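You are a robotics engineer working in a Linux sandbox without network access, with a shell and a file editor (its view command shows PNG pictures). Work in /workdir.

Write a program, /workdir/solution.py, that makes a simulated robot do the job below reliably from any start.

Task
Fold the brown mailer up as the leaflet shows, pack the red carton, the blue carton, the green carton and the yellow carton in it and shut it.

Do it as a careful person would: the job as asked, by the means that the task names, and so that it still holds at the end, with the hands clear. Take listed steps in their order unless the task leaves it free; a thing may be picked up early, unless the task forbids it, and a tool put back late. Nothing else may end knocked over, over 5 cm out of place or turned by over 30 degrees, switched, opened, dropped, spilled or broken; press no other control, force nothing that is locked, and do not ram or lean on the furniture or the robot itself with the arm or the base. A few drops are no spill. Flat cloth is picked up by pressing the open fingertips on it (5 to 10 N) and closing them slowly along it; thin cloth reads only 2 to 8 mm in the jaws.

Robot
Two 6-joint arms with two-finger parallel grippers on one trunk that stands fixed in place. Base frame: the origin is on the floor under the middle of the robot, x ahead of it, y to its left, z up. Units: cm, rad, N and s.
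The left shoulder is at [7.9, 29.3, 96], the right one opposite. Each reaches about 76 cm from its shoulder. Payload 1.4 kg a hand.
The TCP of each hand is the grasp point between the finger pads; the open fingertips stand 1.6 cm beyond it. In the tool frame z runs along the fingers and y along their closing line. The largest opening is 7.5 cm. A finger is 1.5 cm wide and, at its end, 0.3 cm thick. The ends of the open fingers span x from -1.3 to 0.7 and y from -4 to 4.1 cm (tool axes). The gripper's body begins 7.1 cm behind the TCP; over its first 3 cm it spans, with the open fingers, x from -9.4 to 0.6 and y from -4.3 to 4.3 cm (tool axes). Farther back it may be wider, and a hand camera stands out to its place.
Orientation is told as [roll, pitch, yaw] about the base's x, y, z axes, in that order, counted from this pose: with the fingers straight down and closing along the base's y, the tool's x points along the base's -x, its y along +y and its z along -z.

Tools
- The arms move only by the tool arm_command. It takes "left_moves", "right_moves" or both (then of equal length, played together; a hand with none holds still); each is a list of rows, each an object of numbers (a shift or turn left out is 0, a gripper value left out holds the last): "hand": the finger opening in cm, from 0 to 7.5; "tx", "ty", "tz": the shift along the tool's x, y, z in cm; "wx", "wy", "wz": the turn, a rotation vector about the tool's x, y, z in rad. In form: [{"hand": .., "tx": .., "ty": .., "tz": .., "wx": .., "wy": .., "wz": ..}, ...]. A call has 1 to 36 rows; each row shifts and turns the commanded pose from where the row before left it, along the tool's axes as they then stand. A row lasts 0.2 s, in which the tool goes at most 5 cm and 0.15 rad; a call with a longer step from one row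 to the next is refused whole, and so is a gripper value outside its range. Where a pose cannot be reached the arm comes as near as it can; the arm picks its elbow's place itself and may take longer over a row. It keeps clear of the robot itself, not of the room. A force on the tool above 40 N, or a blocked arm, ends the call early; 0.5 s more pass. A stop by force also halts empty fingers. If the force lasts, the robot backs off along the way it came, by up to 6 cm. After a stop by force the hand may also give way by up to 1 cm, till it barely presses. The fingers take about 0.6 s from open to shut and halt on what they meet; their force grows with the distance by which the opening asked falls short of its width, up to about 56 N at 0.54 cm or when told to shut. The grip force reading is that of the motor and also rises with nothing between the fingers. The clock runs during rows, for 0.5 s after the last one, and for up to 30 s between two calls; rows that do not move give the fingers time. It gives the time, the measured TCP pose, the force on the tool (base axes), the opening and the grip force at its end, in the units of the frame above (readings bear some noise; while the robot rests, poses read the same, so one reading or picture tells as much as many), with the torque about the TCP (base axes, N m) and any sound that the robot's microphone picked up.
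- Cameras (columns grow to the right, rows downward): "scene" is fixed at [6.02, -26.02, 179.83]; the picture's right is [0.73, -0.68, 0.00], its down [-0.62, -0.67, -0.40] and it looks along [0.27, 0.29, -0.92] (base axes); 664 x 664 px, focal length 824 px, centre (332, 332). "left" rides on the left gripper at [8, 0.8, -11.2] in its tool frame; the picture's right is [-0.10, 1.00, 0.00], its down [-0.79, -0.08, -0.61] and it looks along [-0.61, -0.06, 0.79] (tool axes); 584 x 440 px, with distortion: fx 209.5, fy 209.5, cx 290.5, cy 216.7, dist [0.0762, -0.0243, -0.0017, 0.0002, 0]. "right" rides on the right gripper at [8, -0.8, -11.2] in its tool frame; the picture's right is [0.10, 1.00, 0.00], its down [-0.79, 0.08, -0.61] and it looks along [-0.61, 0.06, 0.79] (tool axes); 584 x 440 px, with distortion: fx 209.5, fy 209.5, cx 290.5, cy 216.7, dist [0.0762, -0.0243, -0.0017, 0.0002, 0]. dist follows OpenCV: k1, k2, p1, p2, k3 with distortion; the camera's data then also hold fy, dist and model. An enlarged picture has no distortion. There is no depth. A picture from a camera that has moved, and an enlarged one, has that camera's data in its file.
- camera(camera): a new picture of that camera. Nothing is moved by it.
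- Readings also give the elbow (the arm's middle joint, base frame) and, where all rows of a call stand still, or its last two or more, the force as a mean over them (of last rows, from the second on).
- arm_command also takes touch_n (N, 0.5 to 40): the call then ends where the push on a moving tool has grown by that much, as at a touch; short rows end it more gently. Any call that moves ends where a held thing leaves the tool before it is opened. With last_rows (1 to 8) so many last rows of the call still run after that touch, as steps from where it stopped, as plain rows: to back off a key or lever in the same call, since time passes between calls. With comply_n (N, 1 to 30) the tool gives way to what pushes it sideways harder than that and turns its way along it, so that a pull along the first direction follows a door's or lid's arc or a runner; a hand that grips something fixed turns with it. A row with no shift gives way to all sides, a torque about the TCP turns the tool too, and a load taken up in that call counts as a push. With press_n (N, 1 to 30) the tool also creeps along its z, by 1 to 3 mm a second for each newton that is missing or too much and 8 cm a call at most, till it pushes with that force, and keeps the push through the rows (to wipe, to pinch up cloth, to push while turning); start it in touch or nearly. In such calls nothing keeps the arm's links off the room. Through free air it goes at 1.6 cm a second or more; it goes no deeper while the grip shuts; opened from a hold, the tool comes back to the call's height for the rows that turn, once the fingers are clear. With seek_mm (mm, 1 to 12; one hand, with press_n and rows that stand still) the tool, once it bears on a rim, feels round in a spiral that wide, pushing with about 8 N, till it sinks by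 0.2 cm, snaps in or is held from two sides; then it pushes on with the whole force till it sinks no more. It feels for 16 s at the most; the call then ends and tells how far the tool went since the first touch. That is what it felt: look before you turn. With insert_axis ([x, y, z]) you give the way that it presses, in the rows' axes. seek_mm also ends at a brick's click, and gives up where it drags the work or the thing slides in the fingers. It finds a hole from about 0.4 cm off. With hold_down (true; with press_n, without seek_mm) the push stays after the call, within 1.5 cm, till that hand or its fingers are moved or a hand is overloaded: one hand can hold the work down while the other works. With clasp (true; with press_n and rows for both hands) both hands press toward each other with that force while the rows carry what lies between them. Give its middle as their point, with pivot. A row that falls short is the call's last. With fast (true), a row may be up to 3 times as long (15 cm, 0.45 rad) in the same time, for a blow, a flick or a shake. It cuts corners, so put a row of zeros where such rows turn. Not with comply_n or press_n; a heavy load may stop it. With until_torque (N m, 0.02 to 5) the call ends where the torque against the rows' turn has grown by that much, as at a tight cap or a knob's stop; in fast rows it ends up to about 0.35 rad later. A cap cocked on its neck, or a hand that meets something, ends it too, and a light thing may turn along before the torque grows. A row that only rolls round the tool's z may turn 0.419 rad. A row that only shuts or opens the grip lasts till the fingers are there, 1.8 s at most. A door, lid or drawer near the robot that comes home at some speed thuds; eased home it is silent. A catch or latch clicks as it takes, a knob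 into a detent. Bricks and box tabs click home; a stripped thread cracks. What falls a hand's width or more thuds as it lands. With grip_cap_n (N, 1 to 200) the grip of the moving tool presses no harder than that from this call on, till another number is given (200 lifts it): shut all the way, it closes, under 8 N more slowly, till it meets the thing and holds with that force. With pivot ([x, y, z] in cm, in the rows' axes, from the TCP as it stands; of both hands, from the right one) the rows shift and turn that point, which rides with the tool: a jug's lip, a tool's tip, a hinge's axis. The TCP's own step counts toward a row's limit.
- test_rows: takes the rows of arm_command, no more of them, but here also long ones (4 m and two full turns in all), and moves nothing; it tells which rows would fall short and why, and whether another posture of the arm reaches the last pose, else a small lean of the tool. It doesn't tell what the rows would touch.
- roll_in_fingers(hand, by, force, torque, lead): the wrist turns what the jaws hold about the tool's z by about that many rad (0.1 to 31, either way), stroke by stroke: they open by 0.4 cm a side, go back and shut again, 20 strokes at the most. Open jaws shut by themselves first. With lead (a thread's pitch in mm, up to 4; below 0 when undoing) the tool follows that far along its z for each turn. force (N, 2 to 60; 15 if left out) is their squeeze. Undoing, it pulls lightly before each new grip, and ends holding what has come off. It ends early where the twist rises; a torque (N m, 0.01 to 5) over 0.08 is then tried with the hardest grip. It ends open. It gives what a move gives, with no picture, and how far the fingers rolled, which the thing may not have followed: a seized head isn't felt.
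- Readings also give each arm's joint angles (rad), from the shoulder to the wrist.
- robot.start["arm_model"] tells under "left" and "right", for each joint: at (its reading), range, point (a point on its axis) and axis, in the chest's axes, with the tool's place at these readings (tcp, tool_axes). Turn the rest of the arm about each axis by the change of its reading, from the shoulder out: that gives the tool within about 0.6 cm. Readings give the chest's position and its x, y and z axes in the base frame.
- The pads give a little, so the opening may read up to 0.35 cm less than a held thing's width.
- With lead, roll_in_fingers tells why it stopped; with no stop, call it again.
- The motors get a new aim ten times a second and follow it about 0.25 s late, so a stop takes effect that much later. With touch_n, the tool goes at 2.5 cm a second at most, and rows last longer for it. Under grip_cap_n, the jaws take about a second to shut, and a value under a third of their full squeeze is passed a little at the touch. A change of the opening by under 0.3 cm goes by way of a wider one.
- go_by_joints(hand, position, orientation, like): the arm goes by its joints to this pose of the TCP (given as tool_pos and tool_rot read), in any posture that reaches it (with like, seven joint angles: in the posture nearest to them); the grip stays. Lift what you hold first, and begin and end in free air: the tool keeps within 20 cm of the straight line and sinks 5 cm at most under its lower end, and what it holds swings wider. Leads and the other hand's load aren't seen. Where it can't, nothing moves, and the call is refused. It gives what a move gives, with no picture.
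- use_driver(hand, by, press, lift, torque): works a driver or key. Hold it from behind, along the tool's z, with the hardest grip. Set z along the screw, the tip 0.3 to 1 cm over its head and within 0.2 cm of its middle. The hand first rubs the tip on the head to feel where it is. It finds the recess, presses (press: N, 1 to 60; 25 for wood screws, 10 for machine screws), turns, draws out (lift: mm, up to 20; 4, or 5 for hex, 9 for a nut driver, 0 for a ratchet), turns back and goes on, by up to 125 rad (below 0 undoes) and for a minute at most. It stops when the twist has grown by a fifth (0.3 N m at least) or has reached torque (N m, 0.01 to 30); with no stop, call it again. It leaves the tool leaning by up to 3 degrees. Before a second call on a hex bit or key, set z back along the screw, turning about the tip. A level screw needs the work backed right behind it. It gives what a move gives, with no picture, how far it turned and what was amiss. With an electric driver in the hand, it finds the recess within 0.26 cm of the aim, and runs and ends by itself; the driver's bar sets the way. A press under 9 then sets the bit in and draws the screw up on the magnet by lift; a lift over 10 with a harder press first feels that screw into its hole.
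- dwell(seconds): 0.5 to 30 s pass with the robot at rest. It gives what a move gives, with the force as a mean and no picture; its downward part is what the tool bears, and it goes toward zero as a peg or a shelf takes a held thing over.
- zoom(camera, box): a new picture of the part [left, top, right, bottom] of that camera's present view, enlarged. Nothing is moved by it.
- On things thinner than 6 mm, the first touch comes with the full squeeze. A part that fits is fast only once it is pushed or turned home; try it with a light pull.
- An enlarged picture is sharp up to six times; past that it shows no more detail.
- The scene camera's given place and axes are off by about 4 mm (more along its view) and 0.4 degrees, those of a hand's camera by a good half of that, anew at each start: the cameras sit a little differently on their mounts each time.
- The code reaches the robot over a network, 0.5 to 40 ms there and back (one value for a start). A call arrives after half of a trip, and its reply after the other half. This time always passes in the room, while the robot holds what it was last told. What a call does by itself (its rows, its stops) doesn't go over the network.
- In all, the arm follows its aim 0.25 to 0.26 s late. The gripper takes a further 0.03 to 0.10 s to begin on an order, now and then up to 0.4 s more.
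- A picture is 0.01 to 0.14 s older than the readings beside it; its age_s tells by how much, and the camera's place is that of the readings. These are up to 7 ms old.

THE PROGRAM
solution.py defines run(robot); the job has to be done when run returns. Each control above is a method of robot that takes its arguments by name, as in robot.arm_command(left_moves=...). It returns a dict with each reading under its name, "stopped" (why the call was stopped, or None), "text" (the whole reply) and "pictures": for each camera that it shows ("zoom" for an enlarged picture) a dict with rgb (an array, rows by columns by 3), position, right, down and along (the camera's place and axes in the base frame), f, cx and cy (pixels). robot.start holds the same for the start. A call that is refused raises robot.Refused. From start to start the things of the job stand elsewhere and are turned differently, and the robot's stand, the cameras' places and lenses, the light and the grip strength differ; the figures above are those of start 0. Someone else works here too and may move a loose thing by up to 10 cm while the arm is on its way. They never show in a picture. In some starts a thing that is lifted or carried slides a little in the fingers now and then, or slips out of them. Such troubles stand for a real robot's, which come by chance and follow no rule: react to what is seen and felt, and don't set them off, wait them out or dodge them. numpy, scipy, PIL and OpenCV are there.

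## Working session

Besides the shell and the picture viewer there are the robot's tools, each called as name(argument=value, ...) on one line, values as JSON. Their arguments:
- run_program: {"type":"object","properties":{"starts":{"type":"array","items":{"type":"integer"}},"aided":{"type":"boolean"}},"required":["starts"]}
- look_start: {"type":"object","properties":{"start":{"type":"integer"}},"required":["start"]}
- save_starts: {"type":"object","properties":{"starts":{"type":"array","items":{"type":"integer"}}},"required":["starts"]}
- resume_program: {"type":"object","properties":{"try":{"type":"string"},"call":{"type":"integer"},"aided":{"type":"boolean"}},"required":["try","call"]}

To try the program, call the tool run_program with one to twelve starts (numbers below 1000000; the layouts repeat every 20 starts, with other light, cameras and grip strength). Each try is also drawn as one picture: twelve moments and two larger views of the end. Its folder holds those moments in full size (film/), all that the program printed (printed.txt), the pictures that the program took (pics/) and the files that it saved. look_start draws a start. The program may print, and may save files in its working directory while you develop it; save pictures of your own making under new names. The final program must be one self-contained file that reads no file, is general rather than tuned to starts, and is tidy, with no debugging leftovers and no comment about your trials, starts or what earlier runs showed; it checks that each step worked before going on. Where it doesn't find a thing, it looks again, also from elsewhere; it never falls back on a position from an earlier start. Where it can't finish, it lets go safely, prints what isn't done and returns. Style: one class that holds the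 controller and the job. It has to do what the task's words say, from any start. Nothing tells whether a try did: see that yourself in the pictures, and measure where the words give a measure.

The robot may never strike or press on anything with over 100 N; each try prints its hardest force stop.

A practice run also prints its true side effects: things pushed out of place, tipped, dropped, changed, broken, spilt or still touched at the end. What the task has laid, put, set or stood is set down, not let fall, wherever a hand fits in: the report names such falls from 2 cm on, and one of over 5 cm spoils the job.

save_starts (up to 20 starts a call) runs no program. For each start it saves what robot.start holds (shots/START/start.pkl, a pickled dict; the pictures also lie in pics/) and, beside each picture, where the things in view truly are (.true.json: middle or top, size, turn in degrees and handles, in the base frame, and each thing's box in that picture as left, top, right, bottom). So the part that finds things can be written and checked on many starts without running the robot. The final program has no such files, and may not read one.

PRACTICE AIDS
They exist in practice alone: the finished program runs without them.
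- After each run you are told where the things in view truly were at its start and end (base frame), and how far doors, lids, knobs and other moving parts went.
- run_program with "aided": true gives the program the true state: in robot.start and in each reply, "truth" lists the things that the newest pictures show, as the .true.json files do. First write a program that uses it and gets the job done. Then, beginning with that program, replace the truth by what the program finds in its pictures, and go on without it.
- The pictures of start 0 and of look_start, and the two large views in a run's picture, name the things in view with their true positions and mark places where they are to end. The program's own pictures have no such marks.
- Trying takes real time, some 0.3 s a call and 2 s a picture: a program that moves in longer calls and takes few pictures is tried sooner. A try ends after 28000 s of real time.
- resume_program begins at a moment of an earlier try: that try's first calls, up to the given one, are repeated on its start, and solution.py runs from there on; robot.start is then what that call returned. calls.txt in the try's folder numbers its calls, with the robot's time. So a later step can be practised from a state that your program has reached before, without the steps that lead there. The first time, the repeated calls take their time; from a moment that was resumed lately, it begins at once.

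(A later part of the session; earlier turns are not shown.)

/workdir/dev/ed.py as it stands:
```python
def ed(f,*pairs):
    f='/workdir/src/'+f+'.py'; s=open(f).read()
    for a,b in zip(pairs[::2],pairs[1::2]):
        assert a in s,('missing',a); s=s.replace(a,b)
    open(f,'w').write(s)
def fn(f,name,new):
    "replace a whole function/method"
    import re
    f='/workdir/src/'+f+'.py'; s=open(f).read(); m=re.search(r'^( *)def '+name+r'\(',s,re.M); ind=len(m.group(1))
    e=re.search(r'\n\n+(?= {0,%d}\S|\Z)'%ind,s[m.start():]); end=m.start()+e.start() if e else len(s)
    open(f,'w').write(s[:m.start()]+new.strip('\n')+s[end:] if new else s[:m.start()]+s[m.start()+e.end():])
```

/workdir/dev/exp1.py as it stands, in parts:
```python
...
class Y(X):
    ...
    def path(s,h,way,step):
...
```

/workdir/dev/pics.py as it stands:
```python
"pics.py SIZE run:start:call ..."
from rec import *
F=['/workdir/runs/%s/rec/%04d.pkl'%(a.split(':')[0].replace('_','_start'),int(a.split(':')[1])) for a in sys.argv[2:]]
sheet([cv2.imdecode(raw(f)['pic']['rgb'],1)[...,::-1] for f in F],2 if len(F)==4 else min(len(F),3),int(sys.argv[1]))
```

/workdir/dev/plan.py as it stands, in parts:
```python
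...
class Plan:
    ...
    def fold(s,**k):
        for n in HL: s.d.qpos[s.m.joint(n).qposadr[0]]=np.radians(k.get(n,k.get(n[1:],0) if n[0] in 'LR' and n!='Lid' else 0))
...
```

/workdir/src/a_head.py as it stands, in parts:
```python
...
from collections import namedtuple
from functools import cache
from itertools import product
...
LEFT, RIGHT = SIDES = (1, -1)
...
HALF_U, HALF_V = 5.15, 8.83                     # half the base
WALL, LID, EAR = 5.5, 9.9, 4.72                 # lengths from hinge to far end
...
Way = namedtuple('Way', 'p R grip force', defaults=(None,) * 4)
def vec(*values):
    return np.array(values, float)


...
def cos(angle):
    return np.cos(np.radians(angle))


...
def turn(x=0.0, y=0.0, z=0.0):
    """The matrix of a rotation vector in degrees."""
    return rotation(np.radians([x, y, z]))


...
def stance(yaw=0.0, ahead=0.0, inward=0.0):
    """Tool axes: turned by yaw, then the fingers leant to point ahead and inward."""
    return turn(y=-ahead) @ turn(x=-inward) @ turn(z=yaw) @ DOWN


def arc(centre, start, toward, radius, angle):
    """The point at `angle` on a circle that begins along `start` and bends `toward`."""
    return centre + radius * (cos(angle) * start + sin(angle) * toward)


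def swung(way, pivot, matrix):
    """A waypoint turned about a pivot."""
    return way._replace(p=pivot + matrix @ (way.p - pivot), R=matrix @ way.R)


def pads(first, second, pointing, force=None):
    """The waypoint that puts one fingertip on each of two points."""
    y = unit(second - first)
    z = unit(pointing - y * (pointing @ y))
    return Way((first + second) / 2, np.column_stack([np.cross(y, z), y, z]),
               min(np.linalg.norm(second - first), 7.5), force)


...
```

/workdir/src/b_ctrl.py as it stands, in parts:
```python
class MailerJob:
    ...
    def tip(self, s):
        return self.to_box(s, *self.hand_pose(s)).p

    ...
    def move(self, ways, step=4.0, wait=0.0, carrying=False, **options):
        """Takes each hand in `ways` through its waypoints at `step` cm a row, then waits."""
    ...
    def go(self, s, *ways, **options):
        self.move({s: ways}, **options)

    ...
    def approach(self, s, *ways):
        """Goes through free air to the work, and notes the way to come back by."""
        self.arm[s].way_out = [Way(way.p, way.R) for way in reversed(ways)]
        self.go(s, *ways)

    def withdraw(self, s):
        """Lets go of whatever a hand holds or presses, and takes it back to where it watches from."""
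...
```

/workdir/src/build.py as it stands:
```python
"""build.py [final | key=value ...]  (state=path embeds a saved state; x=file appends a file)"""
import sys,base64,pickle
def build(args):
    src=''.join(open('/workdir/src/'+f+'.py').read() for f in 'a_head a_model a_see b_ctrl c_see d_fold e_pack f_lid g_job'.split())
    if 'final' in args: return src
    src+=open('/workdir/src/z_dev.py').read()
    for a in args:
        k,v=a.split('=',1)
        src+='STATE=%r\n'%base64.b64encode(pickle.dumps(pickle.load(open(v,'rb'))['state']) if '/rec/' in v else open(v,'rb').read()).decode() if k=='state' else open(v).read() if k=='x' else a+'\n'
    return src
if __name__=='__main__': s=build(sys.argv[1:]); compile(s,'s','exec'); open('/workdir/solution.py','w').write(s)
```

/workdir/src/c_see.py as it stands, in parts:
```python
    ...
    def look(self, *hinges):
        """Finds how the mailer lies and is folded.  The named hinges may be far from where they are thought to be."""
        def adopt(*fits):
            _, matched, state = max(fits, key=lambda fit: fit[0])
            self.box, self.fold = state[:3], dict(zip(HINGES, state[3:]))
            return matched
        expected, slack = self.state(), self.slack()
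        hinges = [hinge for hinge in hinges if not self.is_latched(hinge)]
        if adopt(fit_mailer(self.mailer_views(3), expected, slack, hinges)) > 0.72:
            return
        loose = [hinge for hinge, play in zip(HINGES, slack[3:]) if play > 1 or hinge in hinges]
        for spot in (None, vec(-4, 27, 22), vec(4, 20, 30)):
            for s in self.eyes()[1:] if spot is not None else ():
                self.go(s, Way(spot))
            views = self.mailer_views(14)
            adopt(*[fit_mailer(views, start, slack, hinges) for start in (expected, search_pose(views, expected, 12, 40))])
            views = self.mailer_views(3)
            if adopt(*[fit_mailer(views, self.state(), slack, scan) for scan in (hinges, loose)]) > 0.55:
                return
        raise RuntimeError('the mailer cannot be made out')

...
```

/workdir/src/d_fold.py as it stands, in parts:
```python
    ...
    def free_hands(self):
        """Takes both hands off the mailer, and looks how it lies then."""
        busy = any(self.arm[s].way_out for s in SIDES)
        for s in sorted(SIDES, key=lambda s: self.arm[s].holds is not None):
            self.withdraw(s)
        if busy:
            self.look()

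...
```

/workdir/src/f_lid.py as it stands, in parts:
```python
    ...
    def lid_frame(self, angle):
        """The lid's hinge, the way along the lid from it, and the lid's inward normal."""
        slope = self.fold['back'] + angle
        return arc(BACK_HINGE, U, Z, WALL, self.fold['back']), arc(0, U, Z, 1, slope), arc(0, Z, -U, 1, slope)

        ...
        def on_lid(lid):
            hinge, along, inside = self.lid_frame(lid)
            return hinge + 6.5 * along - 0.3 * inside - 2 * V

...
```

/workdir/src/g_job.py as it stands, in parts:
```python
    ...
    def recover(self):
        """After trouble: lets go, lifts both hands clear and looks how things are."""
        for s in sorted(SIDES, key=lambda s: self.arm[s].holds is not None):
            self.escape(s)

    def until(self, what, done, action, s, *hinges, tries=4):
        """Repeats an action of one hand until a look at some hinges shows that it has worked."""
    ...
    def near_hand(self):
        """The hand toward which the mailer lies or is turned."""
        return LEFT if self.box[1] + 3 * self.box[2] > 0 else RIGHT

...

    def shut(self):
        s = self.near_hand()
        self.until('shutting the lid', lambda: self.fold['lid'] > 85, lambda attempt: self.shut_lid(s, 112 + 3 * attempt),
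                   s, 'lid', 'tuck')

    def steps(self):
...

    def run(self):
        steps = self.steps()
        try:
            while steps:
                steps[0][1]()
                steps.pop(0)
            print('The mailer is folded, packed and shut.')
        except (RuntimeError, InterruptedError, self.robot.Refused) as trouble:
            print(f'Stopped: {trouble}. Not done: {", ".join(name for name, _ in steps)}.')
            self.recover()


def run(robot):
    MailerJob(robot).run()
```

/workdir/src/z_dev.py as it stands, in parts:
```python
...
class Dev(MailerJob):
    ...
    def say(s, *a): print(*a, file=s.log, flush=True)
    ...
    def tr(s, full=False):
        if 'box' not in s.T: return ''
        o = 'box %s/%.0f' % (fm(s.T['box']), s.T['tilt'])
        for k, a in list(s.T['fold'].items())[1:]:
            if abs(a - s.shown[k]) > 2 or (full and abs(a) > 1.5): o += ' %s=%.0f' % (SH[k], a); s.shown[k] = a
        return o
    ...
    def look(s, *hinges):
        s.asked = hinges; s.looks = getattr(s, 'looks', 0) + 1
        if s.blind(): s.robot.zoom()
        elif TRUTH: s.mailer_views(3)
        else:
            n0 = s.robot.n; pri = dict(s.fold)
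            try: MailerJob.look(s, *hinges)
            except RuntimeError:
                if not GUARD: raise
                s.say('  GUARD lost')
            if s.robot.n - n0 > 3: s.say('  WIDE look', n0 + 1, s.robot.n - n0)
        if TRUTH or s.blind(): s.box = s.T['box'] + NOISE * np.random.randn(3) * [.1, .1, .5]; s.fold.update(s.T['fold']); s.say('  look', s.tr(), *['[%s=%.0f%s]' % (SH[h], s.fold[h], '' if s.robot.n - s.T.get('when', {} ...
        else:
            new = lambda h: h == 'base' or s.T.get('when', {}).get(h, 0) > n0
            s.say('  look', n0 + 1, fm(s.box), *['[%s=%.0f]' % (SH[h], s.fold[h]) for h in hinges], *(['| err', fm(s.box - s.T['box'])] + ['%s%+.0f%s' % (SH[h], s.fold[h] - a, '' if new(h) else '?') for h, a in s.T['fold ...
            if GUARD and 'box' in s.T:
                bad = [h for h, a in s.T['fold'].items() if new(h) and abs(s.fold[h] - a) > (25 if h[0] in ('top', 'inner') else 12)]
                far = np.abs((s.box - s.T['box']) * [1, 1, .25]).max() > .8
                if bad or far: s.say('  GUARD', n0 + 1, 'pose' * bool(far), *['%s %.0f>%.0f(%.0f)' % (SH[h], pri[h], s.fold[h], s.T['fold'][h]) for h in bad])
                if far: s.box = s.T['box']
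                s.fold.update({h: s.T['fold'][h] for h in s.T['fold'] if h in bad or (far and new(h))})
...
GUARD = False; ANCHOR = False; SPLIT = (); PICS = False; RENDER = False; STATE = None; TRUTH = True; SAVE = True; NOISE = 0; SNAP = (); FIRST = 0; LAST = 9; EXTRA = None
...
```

```bash
cd /workdir && python3 dev/sum.py 072; grep -n -A8 -m1 "take_lid" runs/072_start10/log.txt | cut -c1-150; awk '/MARK 8/{p=1} p' runs/072_start10/log.txt | cut -c1-170 | head -60
```

```text
## 10 Ro47 Ro90 Lo48 Lo90 |6@381 |7@476 T9 T60 Lw96 Rw94 |8@543 Lid57 <GUARD 560 T 112>113(133)> Lid70 T94(-6?) Lid80(+4) <GUARD 585 T 115>115(86)> <W 593 6> Lid54 T58 <GUARD 602 Lw 106>106(94)> Lid81(+4) <GUARD 615 T 118>118(86)> Lid55 T57 Lid81(+4) <GUARD 640 T 121>121(86)> Lid55 T57 {FAILED RuntimeError: shutting lid did not work} END box 37.3,4.9,-8.0/0 Lid=52 T=58 Lw=94 Rw=93
13:281 425 take_lid r @6.9,6.2,7.8 e-0.4,0.1,-0.1 F0,1,2 w4.97  box 37.0,4.4,1.0/0
14-282 427 pinch r @6.9,6.2,7.8 e-0.2,-0.1,-0.1 F-2,1,0 w0.21  box 37.0,4.4,1.0/0
15-283 428 square_back r @4.9,6.2,8.0 e-0.2,-0.1,-0.0 F3,-1,-2 w0.21  box 37.0,4.4,1.0/0 B=90 Rbe=85 Ro=44
16-284 432 square_back r @5.9,6.2,7.9 e0.8,-0.0,0.1 F-2,-0,2 w0.21  box 37.0,4.4,1.0/2 B=75 Lid=-1 Rbe=81
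17-285 433 square_back r @5.3,6.2,8.0 e-0.2,-0.0,-0.0 F4,-1,-2 w0.21  box 37.0,4.4,1.0/0 B=88 Lid=1 Rbe=83
18-286 435 withdraw r @5.3,6.2,8.0 e-0.0,-0.0,-0.0 F1,-0,-3 w3.99  box 37.0,4.4,1.0/0
19-287 437 withdraw r @5.4,16.5,11.8 e0.4,0.1,0.0 F-4,-2,0 w3.99  box 37.0,4.4,1.0/0
20-288 440 withdraw r @-0.2,24.0,14.0 e0.2,-0.1,0.1 F-3,-0,-0 w7.51  box 37.0,4.4,1.0/0
21-  look 289 37.2,4.3,0.2 | err 0.2,-0.1,-0.8
== MARK 8 call 543 t 834.4 box 37.7,4.4,1.0/0 F=85 B=90 T=60 Lfe=89 Lbe=89 Lo=90 Lt=80 Li=99 Lw=94 Rfe=89 Rbe=89 Ro=90 Rt=80 Ri=99 Rw=93
-- shutting the lid
544 837 withdraw l @-6.0,2.6,3.6 e0.2,0.1,0.1 F-0,2,-1 w0.24  box 37.7,4.3,1.0/0
545 838 withdraw l @-6.0,2.6,3.6 e0.1,0.2,0.0 F1,-0,-0 w3.95  box 37.7,4.3,1.0/0
546 840 withdraw l @-5.3,2.5,7.6 e0.4,-0.0,0.2 F-1,-1,-2 w3.95  box 37.7,4.3,1.0/0
547 843 withdraw l @0.1,24.0,14.0 e0.3,0.1,0.1 F-3,-2,0 w7.44  box 37.7,4.3,1.0/0
  look 548 37.6,4.5,0.7 | err -0.1,0.2,-0.3
551 847 approach r @9.0,-0.0,2.2 e-0.4,0.2,0.1 F-4,1,2 w0.00  box 37.7,4.3,1.0/0
552 849 shut_lid r @5.9,-0.0,2.2 e-0.2,0.1,-0.2 F5,-1,-3 w0.00  box 37.5,4.4,1.0/0
553 852 approach l @5.1,-2.0,20.3 e0.1,0.2,0.2 F-5,1,-1 w5.85 STRAIN7 box 37.5,4.4,1.0/0
554 854 shut_lid l @5.1,-2.0,15.3 e-0.0,0.0,0.3 F-6,2,0 w5.85  box 37.5,4.4,1.0/0 Lid=2
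555 856 shut_lid l @1.4,-2.0,13.5 e-0.4,0.0,0.1 F0,-0,1 w5.33  box 37.4,4.4,1.0/0 Lid=15 T=89
556 858 shut_lid l @-0.4,-2.0,11.9 e-0.1,0.2,0.1 F-4,1,2 w5.03  box 37.0,4.5,1.0/0 Lid=27 T=105
557 860 shut_lid l @-1.3,-2.0,10.5 e-0.4,0.4,-0.1 F1,-3,2 w4.57  box 37.1,4.5,1.0/0 Lid=42 T=113
558 862 shut_lid l @-1.6,-2.0,9.4 e0.4,0.4,0.1 F1,-2,2 w4.46  box 37.5,4.5,1.0/0 Lid=45 T=123
559 863 shut_lid l @-2.2,-2.0,8.0 e0.6,0.3,0.3 F2,-1,2 w4.23  box 37.4,4.4,1.0/0 Lid=54 T=130
  look 560 37.4,4.6,-0.1 [Lid=57] | err -0.0,0.2,-1.1 Lid+3 T-20
  GUARD 560  T 112>113(133)
561 865 shut_lid l @-1.9,-2.1,8.0 e0.4,0.1,0.3 F1,-1,4 w4.45  box 37.3,4.5,1.0/0 T=127
563 875 shut_lid l @-4.1,-2.0,6.6 e2.0,-0.1,0.5 F-1,1,12 w6.41  box 37.3,4.5,1.0/0 Lid=74 T=104
564 876 withdraw l @-4.1,-2.0,6.6 e2.0,-0.1,0.6 F-0,3,6 w6.41  box 37.2,4.5,1.0/0
565 876 withdraw l @-4.0,-2.0,9.0 e0.3,0.1,0.1 F0,-0,-2 w6.32  box 36.3,4.4,0.0/0 Lid=67 T=100
566 881 withdraw l @-0.0,24.0,14.0 e0.0,0.2,0.1 F-0,-0,2 w7.51  box 36.3,4.4,0.0/0
  look 567 36.2,4.8,-0.6 [Lid=70] [T=94] | err -0.1,0.4,-0.6 Lid+3 T-6?
569 884 withdraw r @9.0,-0.0,2.2 e0.1,0.1,0.0 F-5,0,1 w0.00  box 36.3,4.4,0.0/0
570 886 withdraw r @0.2,24.0,14.0 e-0.0,-0.3,0.1 F3,1,1 w7.46  box 36.3,4.4,0.0/0
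  look 571 36.2,4.6,-0.7 | err -0.1,0.2,-0.7
574 890 approach r @8.5,-0.0,2.2 e-0.4,0.1,0.1 F-4,2,2 w0.00  box 36.3,4.4,0.0/0
575 892 shut_lid r @5.9,-0.0,2.2 e-0.1,0.1,-0.2 F4,-1,-3 w0.00  box 36.2,4.4,0.0/0
576 897 approach l @-3.4,-2.0,13.0 e-0.3,0.0,-0.1 F-0,2,0 w4.70  box 36.2,4.3,0.0/0 Lid=37 T=74
577 898 shut_lid l @-3.4,-2.0,8.0 e-0.5,1.0,-0.5 F-10,3,6 w4.67  box 37.8,4.6,-6.0/3 B=82 Lid=81 T=67
578 901 shut_lid l @-3.5,-2.0,7.1 e0.6,-0.0,0.3 F-2,1,2 w5.34  box 37.2,4.7,-6.0/0 B=89 Lid=73 T=79
579 902 shut_lid l @-3.2,-2.0,7.0 e0.5,0.2,0.3 F-3,-0,2 w4.90  box 37.0,4.8,-5.0/0 F=91 B=91 Lid=71 T=92
  !! stopped in row 2 (left hand): the held thing left the tool; the commanded pose is now the measured one
581 905 shut_lid l @-2.9,-2.0,6.9 e0.1,0.3,0.1 F-5,1,6 w4.34  box 37.2,4.7,-3.0/0 Lid=74 T=89
  !! stopped in row 2 (left hand): the held thing left the tool; the commanded pose is now the measured one
583 907 shut_lid l @-2.6,-2.0,6.8 e-0.5,0.2,-0.1 F-12,4,16 w3.87  box 37.4,4.6,-3.0/0 Lid=76 T=86
584 908 shut_lid l @-2.5,-2.0,6.8 e-0.4,0.2,-0.3 F-7,-0,4 w4.35  box 37.5,4.6,-3.0/0
  look 585 37.5,4.7,-4.2 [Lid=80] | err -0.0,0.1,-1.2 Lid+4 T+29
  GUARD 585  T 115>115(86)
586 910 shut_lid l @-3.7,-2.4,6.8 e-0.7,0.2,-0.4 F-5,0,9 w4.00  box 37.4,4.7,-4.0/0 Lid=80 T=81
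588 920 shut_lid l @-4.2,-2.0,6.5 e0.2,0.3,0.2 F-1,1,14 w6.16  box 37.1,4.8,-5.0/0 Lid=86 T=49
589 921 withdraw l @-4.2,-2.0,6.5 e0.1,0.4,0.3 F1,0,12 w6.16  box 37.1,4.8,-5.0/0
590 922 withdraw l @-4.0,-2.0,9.0 e0.2,0.2,-0.1 F-0,-1,-2 w6.15  box 36.8,4.7,-5.0/0 Lid=66 T=58
591 927 withdraw l @-1.8,23.9,14.0 e-0.1,0.2,0.1 F-1,-1,1 w7.48  box 36.7,4.7,-5.0/0 Lid=52
  WIDE look 593 6
  look 593 36.6,5.1,-5.3 [Lid=54] [T=58] | err -0.1,0.4,-0.3 Lid+2
599 940 withdraw r @8.5,-0.0,2.2 e0.1,-0.1,0.2 F-3,2,3 w0.00  box 36.7,4.7,-5.0/0
600 942 withdraw r @2.2,23.9,14.0 e0.1,-0.3,0.2 F4,0,0 w7.51  box 36.7,4.7,-5.0/0
  look 602 36.6,4.9,-5.3 | err -0.1,0.2,-0.3 Lw+12
  GUARD 602  Lw 106>106(94)
605 947 approach r @8.5,-0.0,2.2 e-0.4,0.1,0.1 F-3,1,3 w0.01  box 36.7,4.7,-5.0/0
606 948 shut_lid r @6.0,-0.0,2.2 e-0.2,0.1,-0.2 F4,-1,-3 w0.01  box 36.6,4.8,-5.0/0
607 953 approach l @-2.9,-2.0,16.2 e-0.2,-0.1,-0.0 F-2,2,0 w5.85  box 36.6,4.8,-5.0/0
608 954 shut_lid l @-2.9,-2.0,11.2 e-0.3,0.3,-0.1 F-1,1,2 w5.85  box 36.6,4.8,-5.0/0 T=65
609 956 shut_lid l @-2.8,-2.0,9.3 e0.1,0.2,-0.1 F-4,1,0 w5.37  box 36.6,4.8,-5.0/0 Lid=58 T=84
610 957 shut_lid l @-2.6,-2.0,9.1 e-0.3,0.4,-0.3 F3,-2,-0 w4.97  box 36.7,4.8,-5.0/0 Lid=63
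611 958 shut_lid l @-2.4,-2.0,8.9 e-0.4,0.6,-0.3 F1,-1,-0 w4.62  box 36.7,4.8,-5.0/0 T=94
  !! stopped in row 2 (left hand): the held thing left the tool; the commanded pose is now the measured one
613 960 shut_lid l @-2.0,-2.0,8.8 e-0.9,0.7,-0.5 F-5,1,2 w3.87  box 36.9,4.8,-6.0/0 Lid=67
```

```bash
cd /workdir/dev; python3 pics.py 480 072_10:548 072_10:549 072_10:560 072_10:567 072_10:571 072_10:572; cd ..; grep -E "shut_lid|withdraw" runs/068_start14/log.txt | tail -22 | cut -c1-150
```

```text
694 877 shut_lid r @5.9,0.0,2.2 e-0.1,0.1,-0.1 F4,-0,-2 w0.01  box 37.0,0.2,-1.0/0
696 882 shut_lid l @3.6,-2.0,15.2 e-0.2,0.2,0.2 F-2,-0,1 w5.66 STRAIN5 box 37.0,0.2,-1.0/0 Lid=7 T=68
697 884 shut_lid l @0.8,-2.0,13.3 e-0.1,-0.1,0.0 F-2,2,1 w5.31 STRAIN11 box 37.0,0.1,-1.0/0 Lid=20 T=84
698 886 shut_lid l @-0.9,-2.0,11.7 e-0.4,0.5,-0.2 F2,-0,3 w5.04  box 37.0,0.2,-1.0/0 Lid=39 T=88
699 887 shut_lid l @-1.7,-2.0,10.2 e-0.3,0.7,-0.3 F1,-3,2 w4.56  box 37.0,0.1,-1.0/0 Lid=50 T=100
700 889 shut_lid l @-2.1,-2.0,9.1 e-0.0,0.7,-0.2 F1,-2,1 w4.18  box 37.0,0.1,-1.0/0 Lid=57 T=114
701 890 shut_lid l @-2.5,-2.0,7.7 e-0.0,0.7,-0.2 F-2,-1,1 w4.19  box 37.0,0.1,-1.0/0 Lid=67
702 892 shut_lid l @-3.4,-2.0,6.7 e1.3,0.2,0.4 F-3,3,9 w4.27  box 37.3,0.0,-1.0/0 Lid=72 T=117
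704 900 shut_lid l @-3.7,-2.0,6.4 e1.0,0.1,-0.0 F-1,1,8 w4.67  box 37.2,0.0,-1.0/0 Lid=91 T=88
705 902 withdraw l @-3.7,-2.0,6.4 e0.8,0.0,0.0 F-2,3,2 w4.69  box 37.2,0.0,-1.0/0
706 902 withdraw l @-4.0,-2.0,9.0 e0.1,0.1,-0.2 F-0,-0,-1 w4.69  box 37.2,0.0,-1.0/0
707 907 withdraw l @-0.0,24.0,14.0 e-0.3,0.0,-0.1 F4,2,-0 w7.50  box 37.2,0.0,-1.0/0
708 908 withdraw r @8.5,-0.0,2.2 e0.3,0.1,0.1 F-4,0,2 w0.01  box 37.2,0.0,-1.0/0
709 910 withdraw r @0.0,24.0,14.0 e0.1,-0.2,0.1 F3,1,-1 w7.50  box 37.2,0.0,-1.0/0
```

View /tmp/m.png

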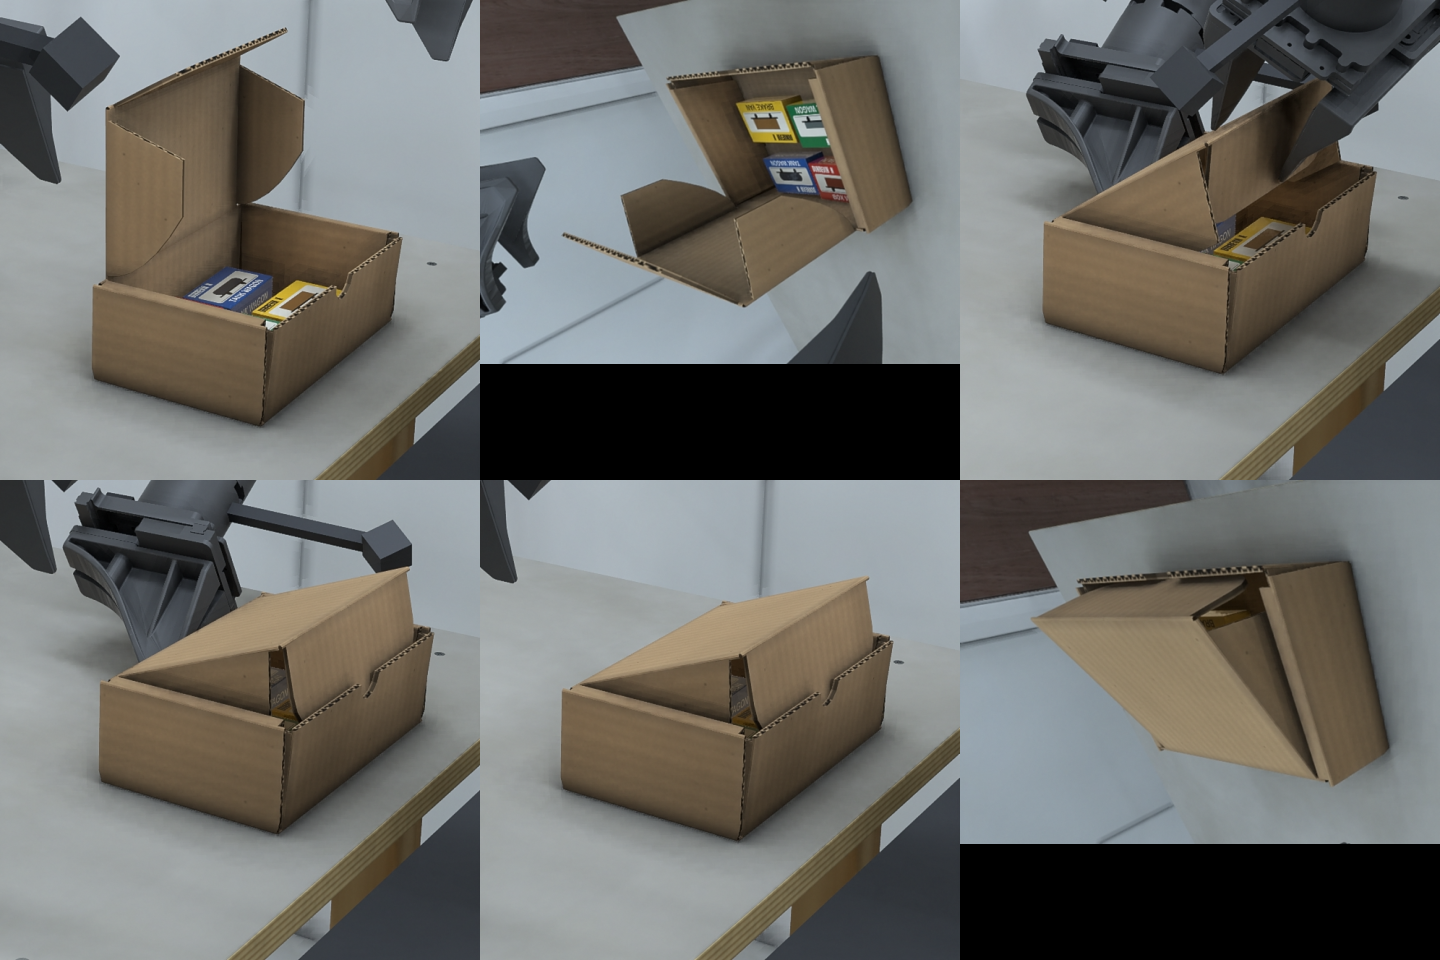

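```bash
cd /workdir && cat > /tmp/x1.py <<'E'
def EXTRA(j):
    s=LEFT
    for wait in (1,8,25):
        j.look('lid')
        def on(lid):
            hinge, along, inside = j.lid_frame(lid)
            return Way(hinge + 8 * along - 0.2 * inside, stance(inward=10), 0)
        j.approach(s, Way(vec(-2,16,16), stance(inward=20),0), Way(vec(-2,0,14),stance(inward=10)))
        j.go(s, on(min(j.fold['lid'],85)-5), step=1.5)
        for a in (75,82,90):
            j.go(s, on(a)._replace(force=-3*Z), step=.6)
        j.go(s, Way(force=-10*Z), wait=wait)
        j.go(s, Way(force=0*Z))
        j.withdraw(s)
        j.look('lid')
        j.go(s, Way(), wait=10)
        j.look('lid')
        j.say(j.tr(True))
E
python3 src/build.py state=runs/072_start10/rec/0572.pkl FIRST=9 LAST=9 x=/tmp/x1.py
```

```text
(no output)
```

resume_program(try="072_start10", call=572, aided=true)

```text
start 10: the program ran to its end; ended at 997 s after 64 calls; force stops 0; side effects: none; picture: runs/073_start10/film.png
truly, at the start (base frame, cm): brown mailer middle [41.6, 9.3, 74.1], turned -115.0 degrees; red carton middle [54.9, 30.6, 75.0], turned 147.0 degrees; brown mailer inside top [41.9, 9.1, 74.3], turned -115.0 degrees; blue carton middle [47.2, -12.3, 75.0], turned 166.0 degrees; green carton middle [58.8, 19.8, 75.0], turned -65.0 degrees; yellow carton middle [61.2, -12.1, 75.0], turned -148.0 degrees; brown mailer left front ear middle [39.0, 22.3, 74.1], turned to -0.0 degrees (shut 90.0, open 0.0); brown mailer left inner wall middle [48.9, 25.4, 74.1], turned to -0.0 degrees (shut 90.0, open 0.0); brown mailer left wall top middle [47.7, 22.6, 74.1], turned to -0.0 degrees (shut 90.0, open 0.0); brown mailer left outer wall middle [46.4, 19.8,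 74.1], turned to -0.0 degrees (shut 90.0, open 0.0)
truly, at the end (base frame, cm): brown mailer middle [36.3, 4.4, 74.1], turned -90.0 degrees; brown mailer right wall top middle [36.3, -4.2, 79.7], turned to 80.3 degrees (shut 90.0, open 0.0); brown mailer left wall top middle [36.3, 12.9, 79.7], turned to 80.4 degrees (shut 90.0, open 0.0); brown mailer left outer wall middle [36.3, 13.2, 76.9], turned to 89.6 degrees (shut 90.0, open 0.0); brown mailer right outer wall middle [36.3, -4.5, 76.9], turned to 89.6 degrees (shut 90.0, open 0.0); brown mailer left inner wall middle [36.3, 12.5, 77.1], turned to 98.7 degrees (shut 90.0, open 0.0); brown mailer right inner wall middle [36.3, -3.8, 77.1], turned to 98.9 degrees (shut 90.0, open 0.0); brown mailer left front ear middle [33.2, 12.9, 76.9], turned to 89.4 degrees (shut 90.0, open 0.0); brown mailer right front ear middle [33.1, -4.2, 76.9], turned to 89.4 degrees (shut 90.0, open 0.0); brown mailer left back ear middle [39.2, 12.9, 76.7], turned to 89.5 degrees (shut 90.0, open 0.0); brown mailer right back ear middle [39.1, -4.2, 76.7], turned to 89.5 degrees (shut 90.0, open 0.0); brown mailer left lid wing middle [36.4, 11.9, 77.4], turned to 93.7 degrees (shut 90.0, open 0.0); brown mailer right lid wing middle [36.3, -3.2, 77.4], turned to 92.8 degrees (shut 90.0, open 0.0); brown mailer lid middle [36.3, 4.4, 79.4], turned to 91.3 degrees (shut 90.0, open 0.0); brown mailer tuck flap middle [31.4, 4.4, 76.8], turned to 88.2 degrees (shut 90.0, open 0.0); brown mailer back wall middle [41.4, 4.3, 76.9], turned to 91.4 degrees (shut 90.0, open 0.0)
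truly, parts that move: brown mailer left front ear turns from 90 (shut) to 0 (open) degrees: -0 at the start, -0 to 90 on the way, 89.4 at the end; brown mailer left inner wall turns from 90 (shut) to 0 (open) degrees: -0 at the start, -0 to 110.8 on the way, 98.7 at the end; brown mailer left wall top turns from 90 (shut) to 0 (open) degrees: -0 at the start, -0 to 99.1 on the way, 80.4 at the end; brown mailer left outer wall turns from 90 (shut) to 0 (open) degrees: -0 at the start, -0 to 90.5 on the way, 89.6 at the end; brown mailer front wall turns from 90 (shut) to 0 (open) degrees: 86 at the start, 71.1 to 89 on the way, 85.2 at the end; brown mailer left back ear turns from 90 (shut) to 0 (open) degrees: 76 at the start, 75.9 to 90 on the way, 89.5 at the end; brown mailer back wall turns from 90 (shut) to 0 (open) degrees: 75.8 at the start, 75.3 to 91.4 on the way, 91.4 at the end; brown mailer right front ear turns from 90 (shut) to 0 (open) degrees: 78.9 at the start, 78.9 to 90 on the way, 89.4 at the end
```

```bash
cd /workdir; grep -v "approach" runs/073_start10/log.txt | cut -c1-130
```

```text
  look box 36.3,4.4,0.0/0 [Lid=67?]
577 890 EXTRA l @-2.0,0.0,9.4 e-0.1,0.2,0.2 F-0,0,1 w0.01  box 36.3,4.4,0.0/0
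578 892 EXTRA l @-2.7,0.0,7.7 e0.1,0.1,0.1 F-2,-0,4 w0.01  box 36.3,4.4,0.0/0 Lid=76 T=98
579 893 EXTRA l @-2.9,0.0,6.8 e0.1,0.1,0.1 F0,-0,4 w0.01  box 36.3,4.4,0.0/0 Lid=83 T=94
580 894 EXTRA l @-3.0,0.0,5.7 e0.1,0.1,0.1 F-0,-1,4 w0.01  box 36.3,4.4,0.0/0 Lid=91 T=89
581 896 EXTRA l @-3.0,0.0,5.7 e0.2,0.1,0.0 F1,0,12 w0.01  box 36.3,4.4,0.0/0
582 897 EXTRA l @-3.0,0.0,5.7 e0.0,0.1,0.0 F-3,4,2 w0.01  box 36.3,4.4,0.0/0
583 898 withdraw l @-2.0,0.0,14.0 e0.2,-0.1,-0.0 F0,-1,-2 w0.01  box 36.3,4.4,0.0/0
584 901 withdraw l @0.0,24.0,14.0 e0.2,0.3,-0.1 F-3,-1,0 w7.52  box 36.3,4.4,0.0/0
  look box 36.3,4.4,0.0/0 [Lid=91?]
589 912 EXTRA l @0.0,24.0,14.0 e0.2,0.2,0.1 F-2,-2,1 w7.52  box 36.3,4.4,0.0/0
  look box 36.3,4.4,0.0/0 [Lid=91?]
box 36.3,4.4,0.0/0 F=85 B=91 Lid=91 T=88 Lfe=89 Lbe=90 Lo=90 Lt=80 Li=99 Lw=94 Rfe=89 Rbe=90 Ro=90 Rt=80 Ri=99 Rw=93
  look box 36.3,4.4,0.0/0 [Lid=91?]
597 916 EXTRA l @-2.9,0.0,7.0 e-0.1,0.2,0.1 F0,0,1 w0.01  box 36.3,4.4,0.0/0
598 917 EXTRA l @-2.7,0.0,7.7 e0.3,0.4,-0.2 F-0,0,-2 w0.01  box 36.3,4.4,0.0/0
599 918 EXTRA l @-2.9,0.0,6.8 e0.2,0.4,-0.1 F-1,-0,2 w0.01  box 36.3,4.4,0.0/0
600 919 EXTRA l @-3.0,0.0,5.7 e0.2,0.4,0.0 F1,0,7 w0.01  box 36.3,4.4,0.0/0
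602 929 EXTRA l @-3.0,0.0,5.7 e0.2,0.4,-0.0 F-1,3,16 w0.01  box 36.3,4.4,0.0/0
603 930 EXTRA l @-3.0,0.0,5.7 e0.1,0.4,0.0 F-3,4,5 w0.01  box 36.3,4.4,0.0/0
604 932 withdraw l @-2.0,0.0,14.0 e0.3,0.1,-0.2 F0,-0,-3 w0.01  box 36.3,4.4,0.0/0
605 934 withdraw l @0.0,24.0,14.0 e0.2,0.2,0.0 F-3,-1,-1 w7.50  box 36.3,4.4,0.0/0
  look box 36.3,4.4,0.0/0 [Lid=91?]
610 945 EXTRA l @0.0,24.0,14.0 e0.2,0.1,0.1 F-2,-0,1 w7.50  box 36.3,4.4,0.0/0
  look box 36.3,4.4,0.0/0 [Lid=91?]
box 36.3,4.4,0.0/0 F=85 B=91 Lid=91 T=88 Lfe=89 Lbe=90 Lo=90 Lt=80 Li=99 Lw=94 Rfe=89 Rbe=90 Ro=90 Rt=80 Ri=99 Rw=93
  look box 36.3,4.4,0.0/0 [Lid=91?]
618 950 EXTRA l @-2.9,0.0,7.0 e0.1,0.2,-0.0 F1,0,2 w0.00  box 36.3,4.4,0.0/0
619 950 EXTRA l @-2.7,0.0,7.7 e0.3,0.4,-0.3 F1,-0,-2 w0.00  box 36.3,4.4,0.0/0
620 952 EXTRA l @-2.9,0.0,6.8 e0.2,0.4,-0.2 F0,0,2 w0.00  box 36.3,4.4,0.0/0
621 952 EXTRA l @-3.0,0.0,5.7 e0.1,0.5,0.0 F1,2,6 w0.00  box 36.3,4.4,0.0/0
625 980 EXTRA l @-3.0,0.0,5.7 e0.2,0.5,-0.0 F0,1,16 w0.00  box 36.3,4.4,0.0/0
626 981 EXTRA l @-3.0,0.0,5.7 e0.1,0.5,0.0 F-3,4,5 w0.00  box 36.3,4.4,0.0/0
627 983 withdraw l @-2.0,0.0,14.0 e0.4,0.1,-0.3 F0,-1,-2 w0.00  box 36.3,4.4,0.0/0
628 985 withdraw l @0.0,24.0,14.0 e0.2,0.2,-0.2 F-3,-2,1 w7.52  box 36.3,4.4,0.0/0
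  look box 36.3,4.4,0.0/0 [Lid=91?]
633 997 EXTRA l @0.0,24.0,14.0 e0.2,0.1,-0.2 F-2,0,-0 w7.52  box 36.3,4.4,0.0/0
  look box 36.3,4.4,0.0/0 [Lid=91?]
box 36.3,4.4,0.0/0 F=85 B=91 Lid=91 T=88 Lfe=89 Lbe=90 Lo=90 Lt=80 Li=99 Lw=94 Rfe=89 Rbe=90 Ro=90 Rt=80 Ri=99 Rw=93
END box 36.3,4.4,0.0/0 F=85 B=91 Lid=91 T=88 Lfe=89 Lbe=90 Lo=90 Lt=80 Li=99 Lw=94 Rfe=89 Rbe=90 Ro=90 Rt=80 Ri=99 Rw=93
```

```bash
cd /workdir && cat > /tmp/e2.py <<'E'
import sys; sys.path.insert(0,'/workdir/dev')
from ed import *
fn('f_lid','shut_lid','''    def on_lid(self, angle, radius=6.5):
        """The place of a fingertip on the outside of the lid."""
        hinge, along, inside = self.lid_frame(angle)
        return hinge + radius * along - 0.25 * inside - 1.5 * V

    def tuck_in(self, s):
        """Brings the lid down between two fingertips, one of which bends the tuck in behind the front wall.

        The other hand backs the box meanwhile.
        """
        def on_both(lid, tuck):
            hinge, along, inside = self.lid_frame(lid)
            normal = arc(0, inside, -along, 1, tuck)
            push, spring = np.clip((tuck - 58) / 12, 0, 4.2), min((lid - rest) * (1.2 if rest < 20 else 0.45), 15.5)
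            force = push * normal + (spring - push * (3.1 + LID * cos(tuck))) / 6.5 * inside
            on_tuck = arc(hinge + LID * along - 1.5 * V, along, inside, 2.8, tuck) - 0.25 * normal
            return pads(on_tuck, self.on_lid(lid), pointing, force)
        self.free_hands()
        behind, backing = 8.5 + 15 * cos(min(self.fold['back'], 90)), vec(HALF_U + 0.85, 0, 2.2)
        self.approach(-s, Way(vec(behind, 17, 10), stance(inward=58), 0), Way(vec(behind, 0, 2.2)))
        self.go(-s, Way(backing), step=0.8)
        rest, pointing, trim = min(self.fold['lid'], 52), stance(inward=25)[:, 2], np.zeros(3)
        start = on_both(rest, self.fold['tuck'])
        start = swung(start, start.p - start.grip / 2 * start.R[:, 1], turn(y=-20))
        self.approach(s, Way(vec(start.p[0], 16, start.p[2] + 6), start.R, start.grip), Way(start.p + 5 * Z))
        self.go(s, Way(start.p), step=1.2)
        place = self.box
        for lid, tuck in ((13, 78), (25, 92), (37, 102), (47, 109), (54, 114), (61, 115), (68, 113)):
            way = on_both(max(lid, rest), tuck)
            self.arm[s].holds, self.arm[s].way_out = 'tuck', [Way(way.p + 9 * Z, grip=7.5), Way(way.p + vec(0, 18, 10))]
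            for _ in range(3):
                self.move({s: [way._replace(force=way.force + trim)],
                           -s: [Way(backing, force=-max(way.force[0] + trim[0] - 1.5, 0) * U)]}, step=0.6)
                miss = (way.p - self.tip(s)) * (U + Z) + max(self.tip(-s)[0] - backing[0], 0) * U
                trim = np.clip(trim + 1.8 * miss, -2.5, 2.5)
                if np.linalg.norm(miss) < 0.2:
                    break
            self.fold.update({'lid': max(lid, rest), 'tuck': tuck})
            if lid < 50:
                self.look()
            if np.linalg.norm((self.box - place)[:2]) > 1.8:
                raise InterruptedError('the lid does not come down')
        self.go(s, pads(vec(-6.6, -1.5, 6.9), self.on_lid(72), pointing, -2 * Z),
                pads(vec(-7.2, -1.5, 7.2), self.on_lid(82), pointing), step=0.7, wait=3)
        self.fold.update({'lid': 80, 'tuck': 95})

    def press_lid(self, s):
        """Presses the tucked-in lid home."""
        self.free_hands()
        R = stance(inward=10)
        self.approach(s, Way(vec(-2, 16, 16), R, 0), Way(vec(-2, -1.5, 14)))
        self.go(s, Way(self.on_lid(62, 8)), step=1.5)
        self.go(s, Way(self.on_lid(90, 8), force=-3 * Z), Way(force=-8 * Z), step=0.6, wait=5)
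        self.fold.update({'lid': 90, 'tuck': 90})
''')
fn('g_job','shut','''    def shut(self):
        s = self.near_hand()
        self.until('shutting the lid', lambda: self.fold['lid'] > 86 and self.pressed,
                   lambda _: self.press_lid(s) if self.fold['lid'] > 62 else self.tuck_in(s), s, 'lid', 'tuck', tries=7)
'''.replace(' and self.pressed',''))
fn('g_job','run','''    def run(self):
        steps, setbacks = self.steps(), 0
        while steps and setbacks < 6:
            try:
                if setbacks:
                    self.recover()
                steps[0][1]()
                steps, setbacks = steps[1:], 0
            except (InterruptedError, self.robot.Refused) as trouble:
                print(f'{steps[0][0]}: {trouble}')
                setbacks += 1
            except RuntimeError as trouble:
                print(f'Giving up: {trouble}.')
                break
        with suppress(RuntimeError, self.robot.Refused):
            self.recover()
        print(f'Not done: {", ".join(name for name, _ in steps)}.' if steps else 'The mailer is folded, packed and shut.')
''')
ed('a_head','from functools','from contextlib import suppress\nfrom functools')
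ed('g_job','"""After trouble: lets go, lifts both hands clear and looks how things are."""','"""Lets go and takes both hands clear, from wherever trouble has left them."""')
ed('c_see','''        raise RuntimeError('the mailer cannot be made out')''','''        raise InterruptedError('the mailer cannot be made out')''')
ed('z_dev','''            except RuntimeError:
                if not GUARD: raise''','''            except InterruptedError:
                if not GUARD: raise''')
E
python3 /tmp/e2.py && tail -28 src/g_job.py && python3 src/build.py TRUTH=False GUARD=True
```

```text
    def steps(self):
        return [('find the mailer and the cartons', self.survey), ('make room', self.make_room),
                ('raise the back wall', self.raise_back), ('raise the front wall', self.raise_front),
                ('fold the ears in', self.fold_ears), ('lock the side walls', self.fold_sides),
                ('pack the cartons', self.pack_cartons), ('fold the wings and the tuck', self.fold_flaps),
                ('shut the lid', self.shut)]

    def run(self):
        steps, setbacks = self.steps(), 0
        while steps and setbacks < 6:
            try:
                if setbacks:
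                    self.recover()
                steps[0][1]()
                steps, setbacks = steps[1:], 0
            except (InterruptedError, self.robot.Refused) as trouble:
                print(f'{steps[0][0]}: {trouble}')
                setbacks += 1
            except RuntimeError as trouble:
                print(f'Giving up: {trouble}.')
                break
        with suppress(RuntimeError, self.robot.Refused):
            self.recover()
        print(f'Not done: {", ".join(name for name, _ in steps)}.' if steps else 'The mailer is folded, packed and shut.')


def run(robot):
    MailerJob(robot).run()
```

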